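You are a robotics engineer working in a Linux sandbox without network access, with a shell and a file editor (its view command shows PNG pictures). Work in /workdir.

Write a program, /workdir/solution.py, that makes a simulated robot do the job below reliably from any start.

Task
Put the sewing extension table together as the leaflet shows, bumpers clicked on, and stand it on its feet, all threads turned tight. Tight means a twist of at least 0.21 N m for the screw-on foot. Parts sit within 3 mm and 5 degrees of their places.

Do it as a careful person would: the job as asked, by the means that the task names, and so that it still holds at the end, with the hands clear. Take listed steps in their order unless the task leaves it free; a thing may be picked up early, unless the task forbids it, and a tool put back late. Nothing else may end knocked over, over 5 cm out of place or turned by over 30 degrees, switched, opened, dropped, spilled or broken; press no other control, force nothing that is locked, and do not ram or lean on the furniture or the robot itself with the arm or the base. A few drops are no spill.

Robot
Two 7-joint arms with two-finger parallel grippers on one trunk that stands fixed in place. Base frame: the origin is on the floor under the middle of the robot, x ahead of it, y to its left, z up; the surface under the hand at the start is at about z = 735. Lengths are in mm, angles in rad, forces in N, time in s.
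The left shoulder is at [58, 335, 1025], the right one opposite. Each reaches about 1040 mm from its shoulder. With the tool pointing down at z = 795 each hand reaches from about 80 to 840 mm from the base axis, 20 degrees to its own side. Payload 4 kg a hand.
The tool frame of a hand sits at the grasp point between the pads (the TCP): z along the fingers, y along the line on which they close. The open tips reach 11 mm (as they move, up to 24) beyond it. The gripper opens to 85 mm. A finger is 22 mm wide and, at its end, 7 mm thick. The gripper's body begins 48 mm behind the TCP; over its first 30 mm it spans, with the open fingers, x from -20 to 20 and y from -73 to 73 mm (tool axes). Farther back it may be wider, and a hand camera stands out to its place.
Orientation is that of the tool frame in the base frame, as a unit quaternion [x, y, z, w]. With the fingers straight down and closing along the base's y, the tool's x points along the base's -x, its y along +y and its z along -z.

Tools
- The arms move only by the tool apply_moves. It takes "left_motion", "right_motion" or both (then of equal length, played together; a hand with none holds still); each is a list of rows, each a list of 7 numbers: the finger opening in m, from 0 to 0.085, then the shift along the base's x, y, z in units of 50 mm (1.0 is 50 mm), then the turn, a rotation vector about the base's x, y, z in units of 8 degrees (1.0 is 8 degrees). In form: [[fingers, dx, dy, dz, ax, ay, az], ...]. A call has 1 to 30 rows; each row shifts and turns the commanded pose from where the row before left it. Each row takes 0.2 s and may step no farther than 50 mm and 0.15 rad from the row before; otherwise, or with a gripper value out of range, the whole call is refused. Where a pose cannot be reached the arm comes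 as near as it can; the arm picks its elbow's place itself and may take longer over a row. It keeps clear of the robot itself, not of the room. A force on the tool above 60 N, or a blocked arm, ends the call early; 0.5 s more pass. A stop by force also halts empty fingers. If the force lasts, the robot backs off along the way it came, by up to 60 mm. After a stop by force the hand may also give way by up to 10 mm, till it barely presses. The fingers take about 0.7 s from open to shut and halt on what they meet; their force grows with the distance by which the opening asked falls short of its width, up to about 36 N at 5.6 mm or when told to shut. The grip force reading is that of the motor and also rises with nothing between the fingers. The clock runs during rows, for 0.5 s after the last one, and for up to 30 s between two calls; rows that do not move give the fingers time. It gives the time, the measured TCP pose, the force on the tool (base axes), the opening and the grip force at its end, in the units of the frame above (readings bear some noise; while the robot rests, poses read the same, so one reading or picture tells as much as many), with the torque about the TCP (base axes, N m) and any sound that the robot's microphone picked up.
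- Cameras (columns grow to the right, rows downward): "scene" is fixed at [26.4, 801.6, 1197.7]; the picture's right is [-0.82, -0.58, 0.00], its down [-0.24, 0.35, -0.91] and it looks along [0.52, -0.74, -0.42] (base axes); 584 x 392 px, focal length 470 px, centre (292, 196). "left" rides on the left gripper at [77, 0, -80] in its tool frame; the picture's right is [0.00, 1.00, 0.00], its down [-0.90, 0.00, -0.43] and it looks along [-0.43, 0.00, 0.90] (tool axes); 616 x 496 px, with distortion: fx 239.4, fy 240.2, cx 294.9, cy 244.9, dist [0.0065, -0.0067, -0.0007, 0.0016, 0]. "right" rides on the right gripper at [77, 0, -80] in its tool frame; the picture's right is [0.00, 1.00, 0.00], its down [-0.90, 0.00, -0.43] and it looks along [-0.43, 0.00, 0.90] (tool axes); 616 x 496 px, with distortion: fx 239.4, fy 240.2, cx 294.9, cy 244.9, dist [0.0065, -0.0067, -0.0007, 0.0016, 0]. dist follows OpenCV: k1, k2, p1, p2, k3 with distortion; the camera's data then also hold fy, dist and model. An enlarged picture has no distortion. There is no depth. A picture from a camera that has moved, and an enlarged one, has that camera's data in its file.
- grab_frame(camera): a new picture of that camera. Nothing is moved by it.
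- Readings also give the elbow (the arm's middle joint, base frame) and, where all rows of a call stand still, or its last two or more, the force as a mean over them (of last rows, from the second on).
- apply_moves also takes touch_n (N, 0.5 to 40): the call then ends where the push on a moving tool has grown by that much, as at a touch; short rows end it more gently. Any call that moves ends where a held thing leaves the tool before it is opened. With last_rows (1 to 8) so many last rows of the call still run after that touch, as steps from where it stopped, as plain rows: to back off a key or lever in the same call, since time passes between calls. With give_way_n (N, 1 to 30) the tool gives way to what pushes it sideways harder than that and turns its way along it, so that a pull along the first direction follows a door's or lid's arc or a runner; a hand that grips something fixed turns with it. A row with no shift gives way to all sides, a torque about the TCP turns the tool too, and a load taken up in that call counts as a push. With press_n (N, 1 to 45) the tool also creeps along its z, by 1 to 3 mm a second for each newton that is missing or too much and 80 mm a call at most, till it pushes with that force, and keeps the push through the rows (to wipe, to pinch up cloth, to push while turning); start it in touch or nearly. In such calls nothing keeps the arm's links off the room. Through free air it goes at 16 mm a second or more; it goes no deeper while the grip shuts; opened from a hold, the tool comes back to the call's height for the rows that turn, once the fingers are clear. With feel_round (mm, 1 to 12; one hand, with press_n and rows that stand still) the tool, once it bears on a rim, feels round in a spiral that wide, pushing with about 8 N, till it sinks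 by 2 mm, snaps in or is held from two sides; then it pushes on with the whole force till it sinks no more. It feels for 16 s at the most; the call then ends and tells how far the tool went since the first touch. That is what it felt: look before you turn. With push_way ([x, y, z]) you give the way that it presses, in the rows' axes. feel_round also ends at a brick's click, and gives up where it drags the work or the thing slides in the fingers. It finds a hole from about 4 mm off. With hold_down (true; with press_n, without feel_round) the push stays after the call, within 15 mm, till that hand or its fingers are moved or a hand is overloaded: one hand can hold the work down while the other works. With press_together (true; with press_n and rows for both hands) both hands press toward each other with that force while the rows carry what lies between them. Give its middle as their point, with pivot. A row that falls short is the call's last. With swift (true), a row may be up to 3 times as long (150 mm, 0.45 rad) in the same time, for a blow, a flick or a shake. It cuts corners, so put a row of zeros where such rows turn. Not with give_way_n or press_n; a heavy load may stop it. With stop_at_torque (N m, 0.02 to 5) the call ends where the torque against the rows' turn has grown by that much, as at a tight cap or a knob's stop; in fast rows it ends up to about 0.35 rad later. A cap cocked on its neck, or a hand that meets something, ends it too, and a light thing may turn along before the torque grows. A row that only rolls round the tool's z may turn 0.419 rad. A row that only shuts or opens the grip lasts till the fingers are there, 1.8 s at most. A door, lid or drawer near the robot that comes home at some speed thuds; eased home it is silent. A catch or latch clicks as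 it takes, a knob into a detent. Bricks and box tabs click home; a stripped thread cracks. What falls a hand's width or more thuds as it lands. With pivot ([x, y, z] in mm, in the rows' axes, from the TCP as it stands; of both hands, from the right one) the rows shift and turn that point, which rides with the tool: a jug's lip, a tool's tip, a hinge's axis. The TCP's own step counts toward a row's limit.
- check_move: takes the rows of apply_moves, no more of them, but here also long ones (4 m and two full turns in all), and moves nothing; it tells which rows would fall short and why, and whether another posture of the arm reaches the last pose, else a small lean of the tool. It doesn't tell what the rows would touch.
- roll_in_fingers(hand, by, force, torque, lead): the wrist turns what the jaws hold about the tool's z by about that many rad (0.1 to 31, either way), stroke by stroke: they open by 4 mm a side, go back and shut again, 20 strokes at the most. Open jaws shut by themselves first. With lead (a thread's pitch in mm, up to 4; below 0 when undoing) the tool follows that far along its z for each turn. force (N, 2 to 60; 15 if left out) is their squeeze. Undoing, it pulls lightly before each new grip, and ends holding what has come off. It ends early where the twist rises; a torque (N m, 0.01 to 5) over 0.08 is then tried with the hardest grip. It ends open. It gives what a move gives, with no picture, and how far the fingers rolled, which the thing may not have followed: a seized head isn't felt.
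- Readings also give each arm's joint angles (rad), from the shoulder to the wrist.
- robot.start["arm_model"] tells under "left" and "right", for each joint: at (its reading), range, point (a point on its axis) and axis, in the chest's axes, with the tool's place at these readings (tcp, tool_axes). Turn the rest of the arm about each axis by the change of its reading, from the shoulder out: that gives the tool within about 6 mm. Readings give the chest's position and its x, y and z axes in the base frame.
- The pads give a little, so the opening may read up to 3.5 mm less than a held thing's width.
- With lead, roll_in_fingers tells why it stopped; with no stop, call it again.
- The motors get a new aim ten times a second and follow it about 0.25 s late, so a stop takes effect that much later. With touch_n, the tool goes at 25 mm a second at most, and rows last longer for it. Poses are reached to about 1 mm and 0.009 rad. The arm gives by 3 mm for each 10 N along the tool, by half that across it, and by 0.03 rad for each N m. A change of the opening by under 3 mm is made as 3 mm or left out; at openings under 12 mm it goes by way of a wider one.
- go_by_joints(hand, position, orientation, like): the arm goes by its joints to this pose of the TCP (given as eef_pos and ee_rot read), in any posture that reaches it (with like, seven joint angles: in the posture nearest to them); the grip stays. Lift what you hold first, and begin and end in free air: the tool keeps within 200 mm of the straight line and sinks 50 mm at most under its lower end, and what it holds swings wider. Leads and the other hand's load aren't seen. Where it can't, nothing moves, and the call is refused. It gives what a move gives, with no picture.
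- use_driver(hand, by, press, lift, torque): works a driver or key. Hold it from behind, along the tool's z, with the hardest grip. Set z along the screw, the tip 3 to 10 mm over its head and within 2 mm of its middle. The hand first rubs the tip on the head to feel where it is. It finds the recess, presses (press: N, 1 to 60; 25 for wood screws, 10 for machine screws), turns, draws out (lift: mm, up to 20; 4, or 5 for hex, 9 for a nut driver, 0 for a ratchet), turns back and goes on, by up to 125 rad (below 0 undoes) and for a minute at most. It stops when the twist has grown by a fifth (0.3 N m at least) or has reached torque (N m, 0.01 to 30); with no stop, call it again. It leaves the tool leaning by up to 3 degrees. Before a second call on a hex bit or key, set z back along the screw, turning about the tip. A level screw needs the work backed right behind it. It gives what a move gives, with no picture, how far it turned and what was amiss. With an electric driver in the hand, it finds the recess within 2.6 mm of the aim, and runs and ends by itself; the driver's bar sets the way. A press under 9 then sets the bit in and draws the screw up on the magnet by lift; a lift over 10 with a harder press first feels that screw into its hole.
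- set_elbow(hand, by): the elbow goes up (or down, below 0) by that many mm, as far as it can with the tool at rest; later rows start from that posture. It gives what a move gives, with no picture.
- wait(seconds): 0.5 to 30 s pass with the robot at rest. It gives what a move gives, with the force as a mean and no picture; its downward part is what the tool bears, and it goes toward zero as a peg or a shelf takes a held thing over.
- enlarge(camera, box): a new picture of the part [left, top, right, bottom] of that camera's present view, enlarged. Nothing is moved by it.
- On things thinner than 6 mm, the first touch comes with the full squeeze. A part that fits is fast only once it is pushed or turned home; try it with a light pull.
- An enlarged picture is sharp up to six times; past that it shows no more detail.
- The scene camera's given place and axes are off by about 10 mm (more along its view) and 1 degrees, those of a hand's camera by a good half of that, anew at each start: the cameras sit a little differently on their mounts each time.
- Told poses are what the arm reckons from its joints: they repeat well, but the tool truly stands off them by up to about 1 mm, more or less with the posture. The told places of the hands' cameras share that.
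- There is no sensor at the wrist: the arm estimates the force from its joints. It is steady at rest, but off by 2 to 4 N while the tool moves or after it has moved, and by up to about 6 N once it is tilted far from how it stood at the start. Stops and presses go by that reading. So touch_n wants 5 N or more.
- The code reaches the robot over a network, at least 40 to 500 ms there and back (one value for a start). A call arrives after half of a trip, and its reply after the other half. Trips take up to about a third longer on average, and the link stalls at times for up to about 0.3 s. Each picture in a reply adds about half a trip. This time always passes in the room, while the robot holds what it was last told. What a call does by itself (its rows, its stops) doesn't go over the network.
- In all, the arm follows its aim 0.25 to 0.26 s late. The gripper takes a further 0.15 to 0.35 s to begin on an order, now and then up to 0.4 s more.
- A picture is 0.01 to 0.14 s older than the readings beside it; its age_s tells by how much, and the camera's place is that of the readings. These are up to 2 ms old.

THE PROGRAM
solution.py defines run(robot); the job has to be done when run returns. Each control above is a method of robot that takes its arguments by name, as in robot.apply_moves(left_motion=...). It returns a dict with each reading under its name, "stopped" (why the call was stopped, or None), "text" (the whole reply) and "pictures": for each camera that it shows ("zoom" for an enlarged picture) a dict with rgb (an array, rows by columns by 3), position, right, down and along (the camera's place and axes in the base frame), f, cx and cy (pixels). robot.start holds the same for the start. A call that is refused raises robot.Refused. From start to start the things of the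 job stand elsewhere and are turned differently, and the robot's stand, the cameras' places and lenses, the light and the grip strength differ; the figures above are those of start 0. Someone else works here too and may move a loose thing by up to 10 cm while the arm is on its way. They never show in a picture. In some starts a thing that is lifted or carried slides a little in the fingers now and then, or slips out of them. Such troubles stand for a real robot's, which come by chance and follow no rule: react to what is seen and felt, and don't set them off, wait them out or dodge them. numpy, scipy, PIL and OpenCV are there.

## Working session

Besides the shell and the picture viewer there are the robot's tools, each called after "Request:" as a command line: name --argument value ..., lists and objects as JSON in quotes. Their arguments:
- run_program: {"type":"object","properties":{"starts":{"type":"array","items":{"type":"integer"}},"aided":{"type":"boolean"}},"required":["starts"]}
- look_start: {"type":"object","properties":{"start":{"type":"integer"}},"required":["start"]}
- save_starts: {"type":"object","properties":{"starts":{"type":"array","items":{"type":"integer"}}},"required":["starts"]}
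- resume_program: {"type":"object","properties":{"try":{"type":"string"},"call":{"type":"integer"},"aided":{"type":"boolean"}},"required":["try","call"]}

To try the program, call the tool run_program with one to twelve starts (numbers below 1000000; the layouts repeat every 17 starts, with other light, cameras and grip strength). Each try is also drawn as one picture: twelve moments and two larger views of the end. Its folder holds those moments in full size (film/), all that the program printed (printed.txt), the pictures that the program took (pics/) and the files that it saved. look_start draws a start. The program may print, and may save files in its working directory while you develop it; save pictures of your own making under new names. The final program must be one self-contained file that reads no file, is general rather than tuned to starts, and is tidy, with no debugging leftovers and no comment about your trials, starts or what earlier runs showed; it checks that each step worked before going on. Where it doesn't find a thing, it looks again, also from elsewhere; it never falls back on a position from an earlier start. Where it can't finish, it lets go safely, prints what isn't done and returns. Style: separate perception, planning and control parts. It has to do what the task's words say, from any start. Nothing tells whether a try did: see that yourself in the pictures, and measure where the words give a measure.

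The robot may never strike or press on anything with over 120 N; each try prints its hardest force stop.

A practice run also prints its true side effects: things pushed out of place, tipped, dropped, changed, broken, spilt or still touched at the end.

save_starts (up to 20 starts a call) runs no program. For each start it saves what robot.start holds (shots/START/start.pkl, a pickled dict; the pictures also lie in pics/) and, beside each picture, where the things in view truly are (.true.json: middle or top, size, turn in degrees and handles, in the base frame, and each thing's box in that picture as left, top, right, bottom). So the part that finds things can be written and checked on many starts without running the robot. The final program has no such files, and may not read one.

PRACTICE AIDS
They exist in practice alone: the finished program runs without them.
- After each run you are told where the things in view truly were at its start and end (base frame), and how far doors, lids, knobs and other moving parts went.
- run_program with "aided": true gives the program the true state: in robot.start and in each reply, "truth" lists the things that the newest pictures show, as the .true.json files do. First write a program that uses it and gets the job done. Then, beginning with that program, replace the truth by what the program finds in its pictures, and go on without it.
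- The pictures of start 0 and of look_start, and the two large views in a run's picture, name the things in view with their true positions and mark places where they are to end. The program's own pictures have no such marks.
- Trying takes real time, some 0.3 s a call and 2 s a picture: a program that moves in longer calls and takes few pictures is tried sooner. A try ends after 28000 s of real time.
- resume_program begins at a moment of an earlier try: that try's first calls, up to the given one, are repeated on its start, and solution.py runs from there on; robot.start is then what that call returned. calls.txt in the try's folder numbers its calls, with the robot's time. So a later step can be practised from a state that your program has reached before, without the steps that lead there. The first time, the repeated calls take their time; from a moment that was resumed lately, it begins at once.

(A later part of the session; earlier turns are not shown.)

View /workdir/view/v.png

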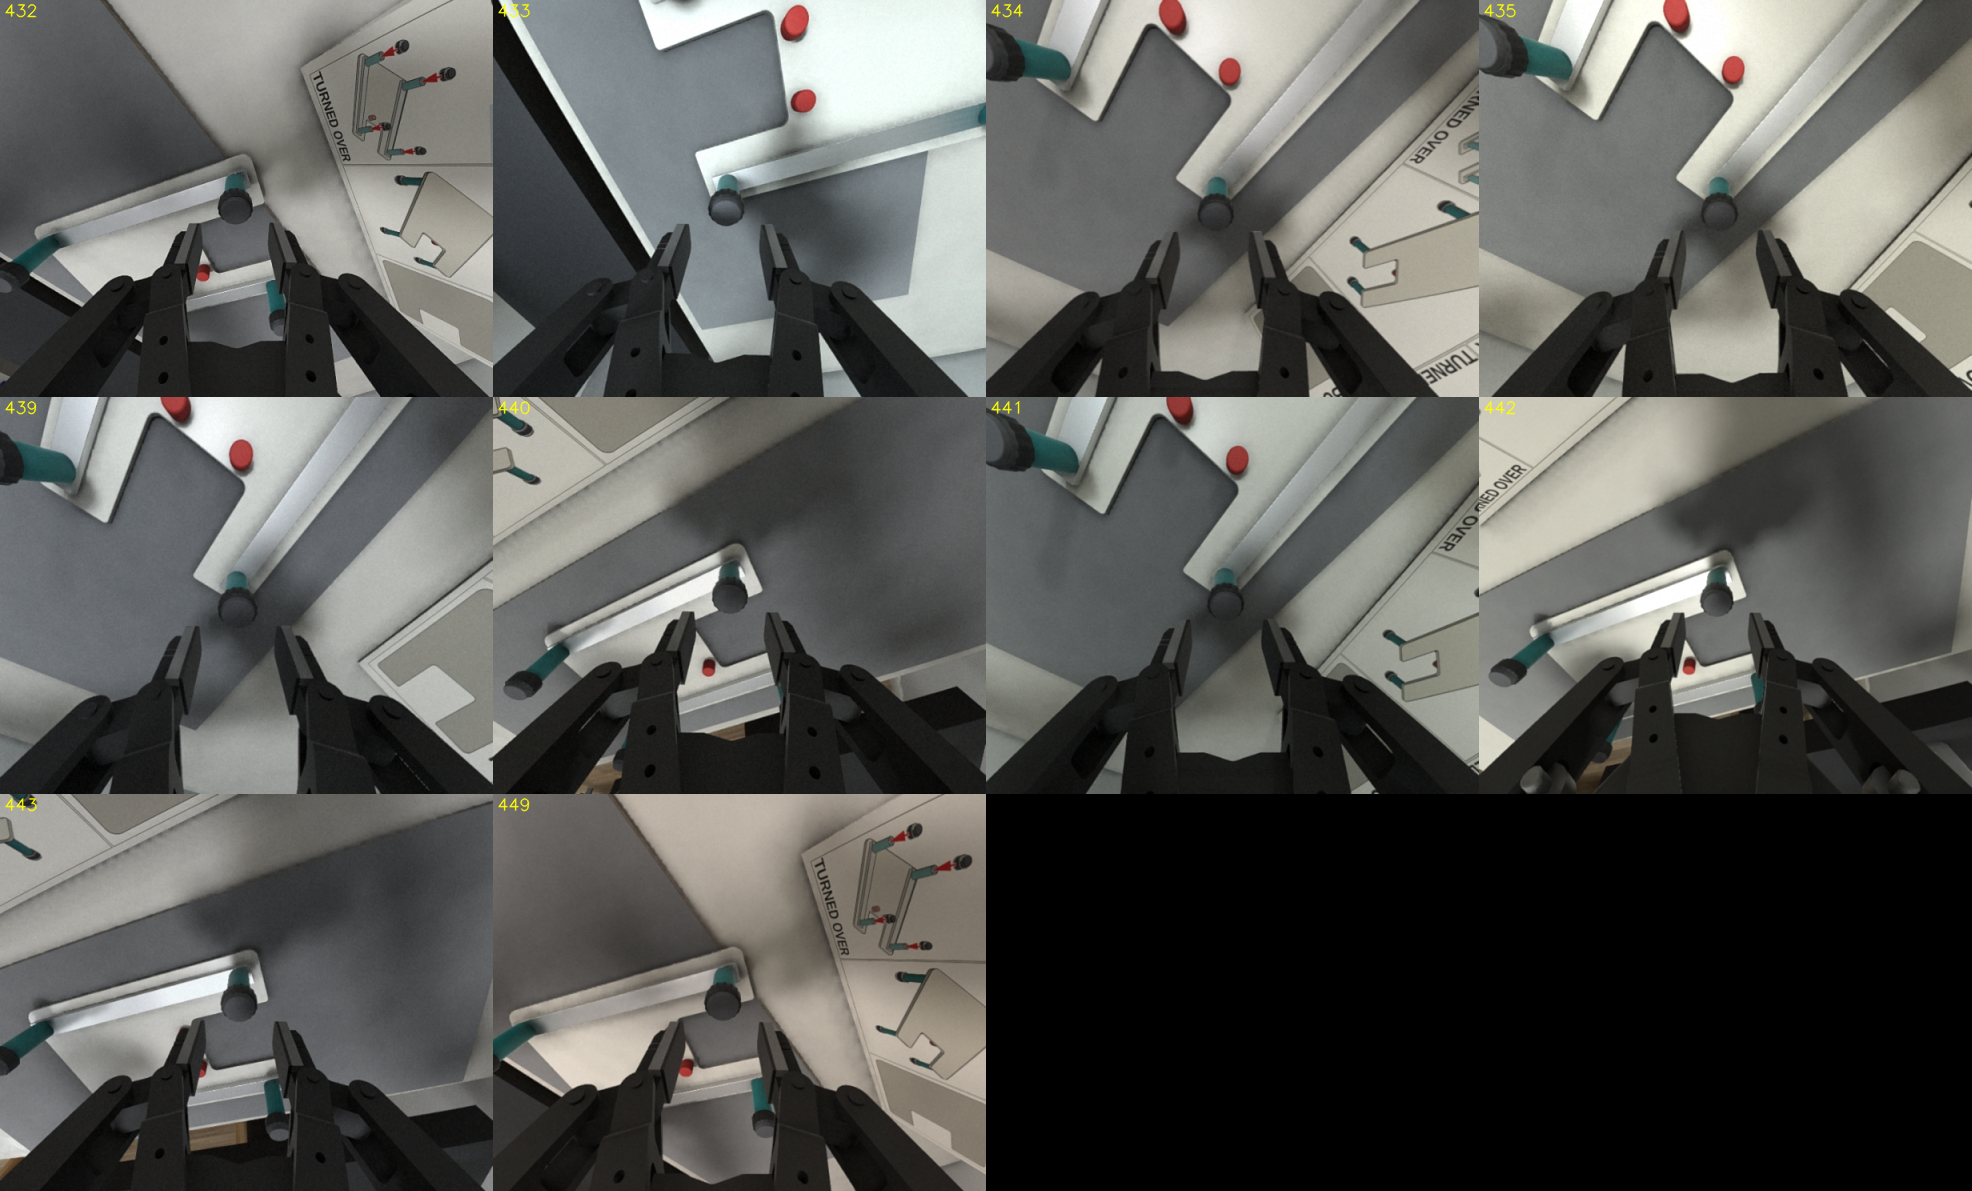

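View /workdir/view/end.png

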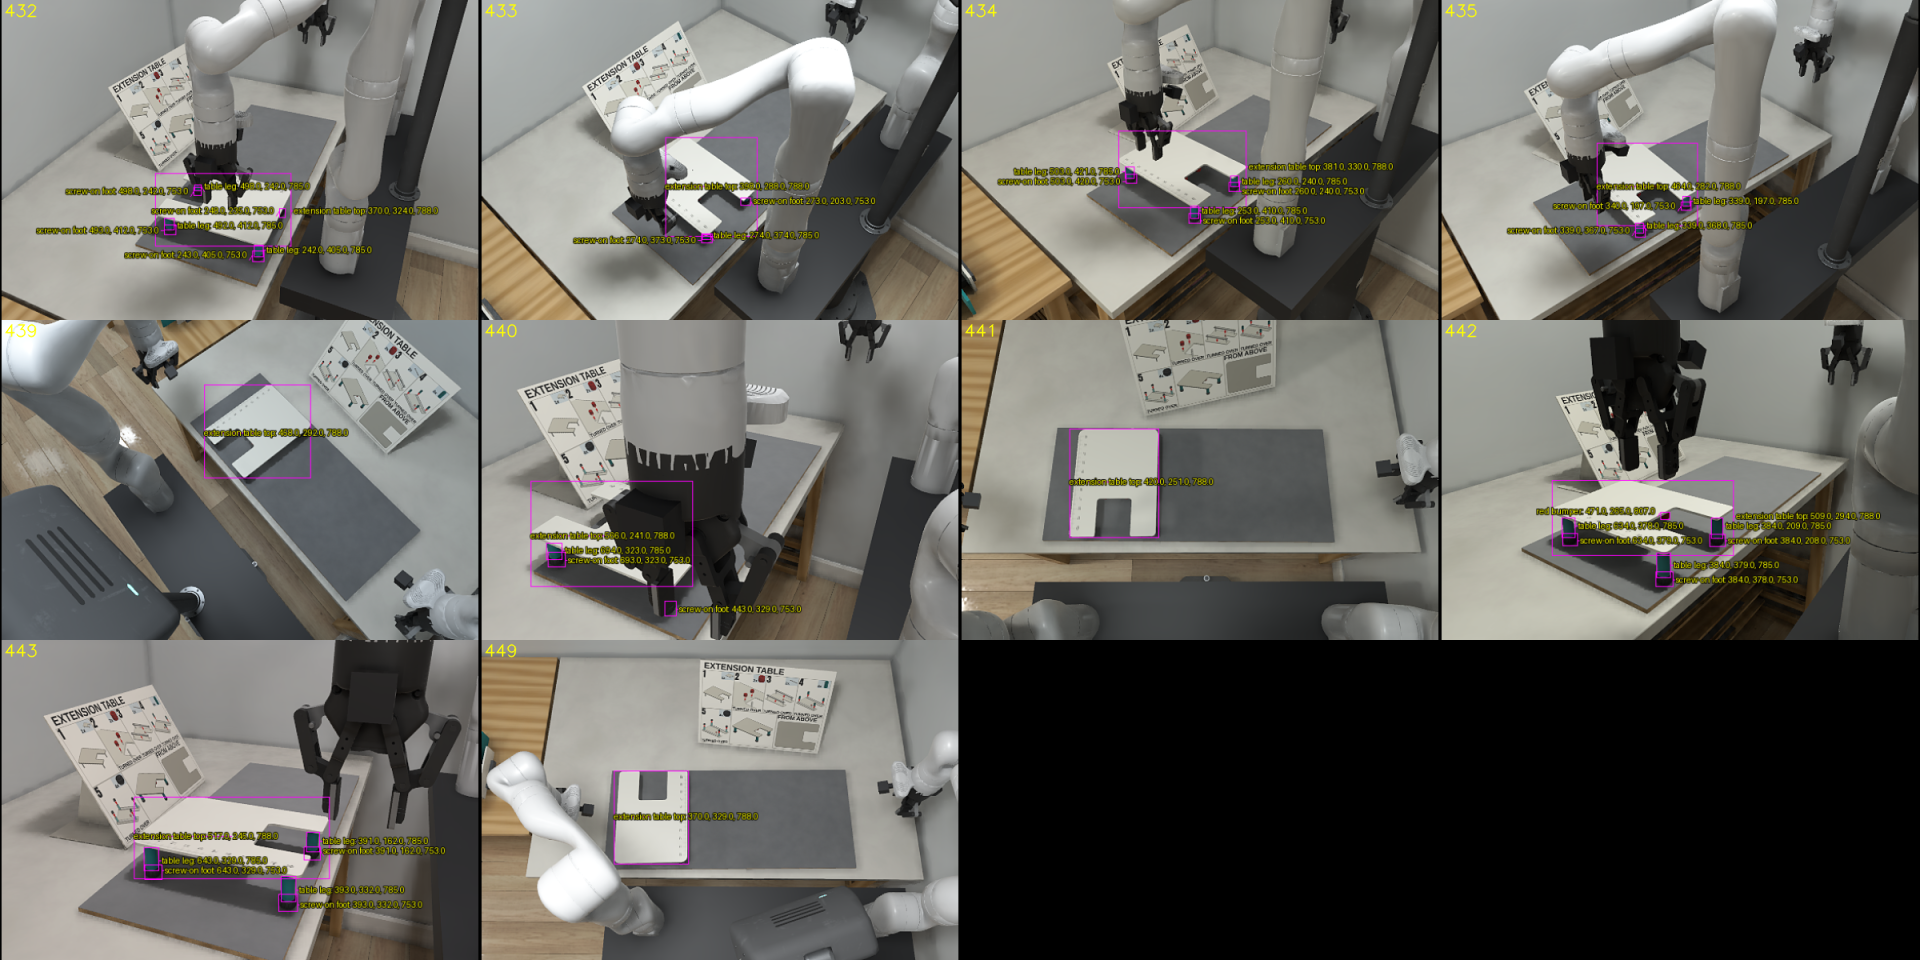

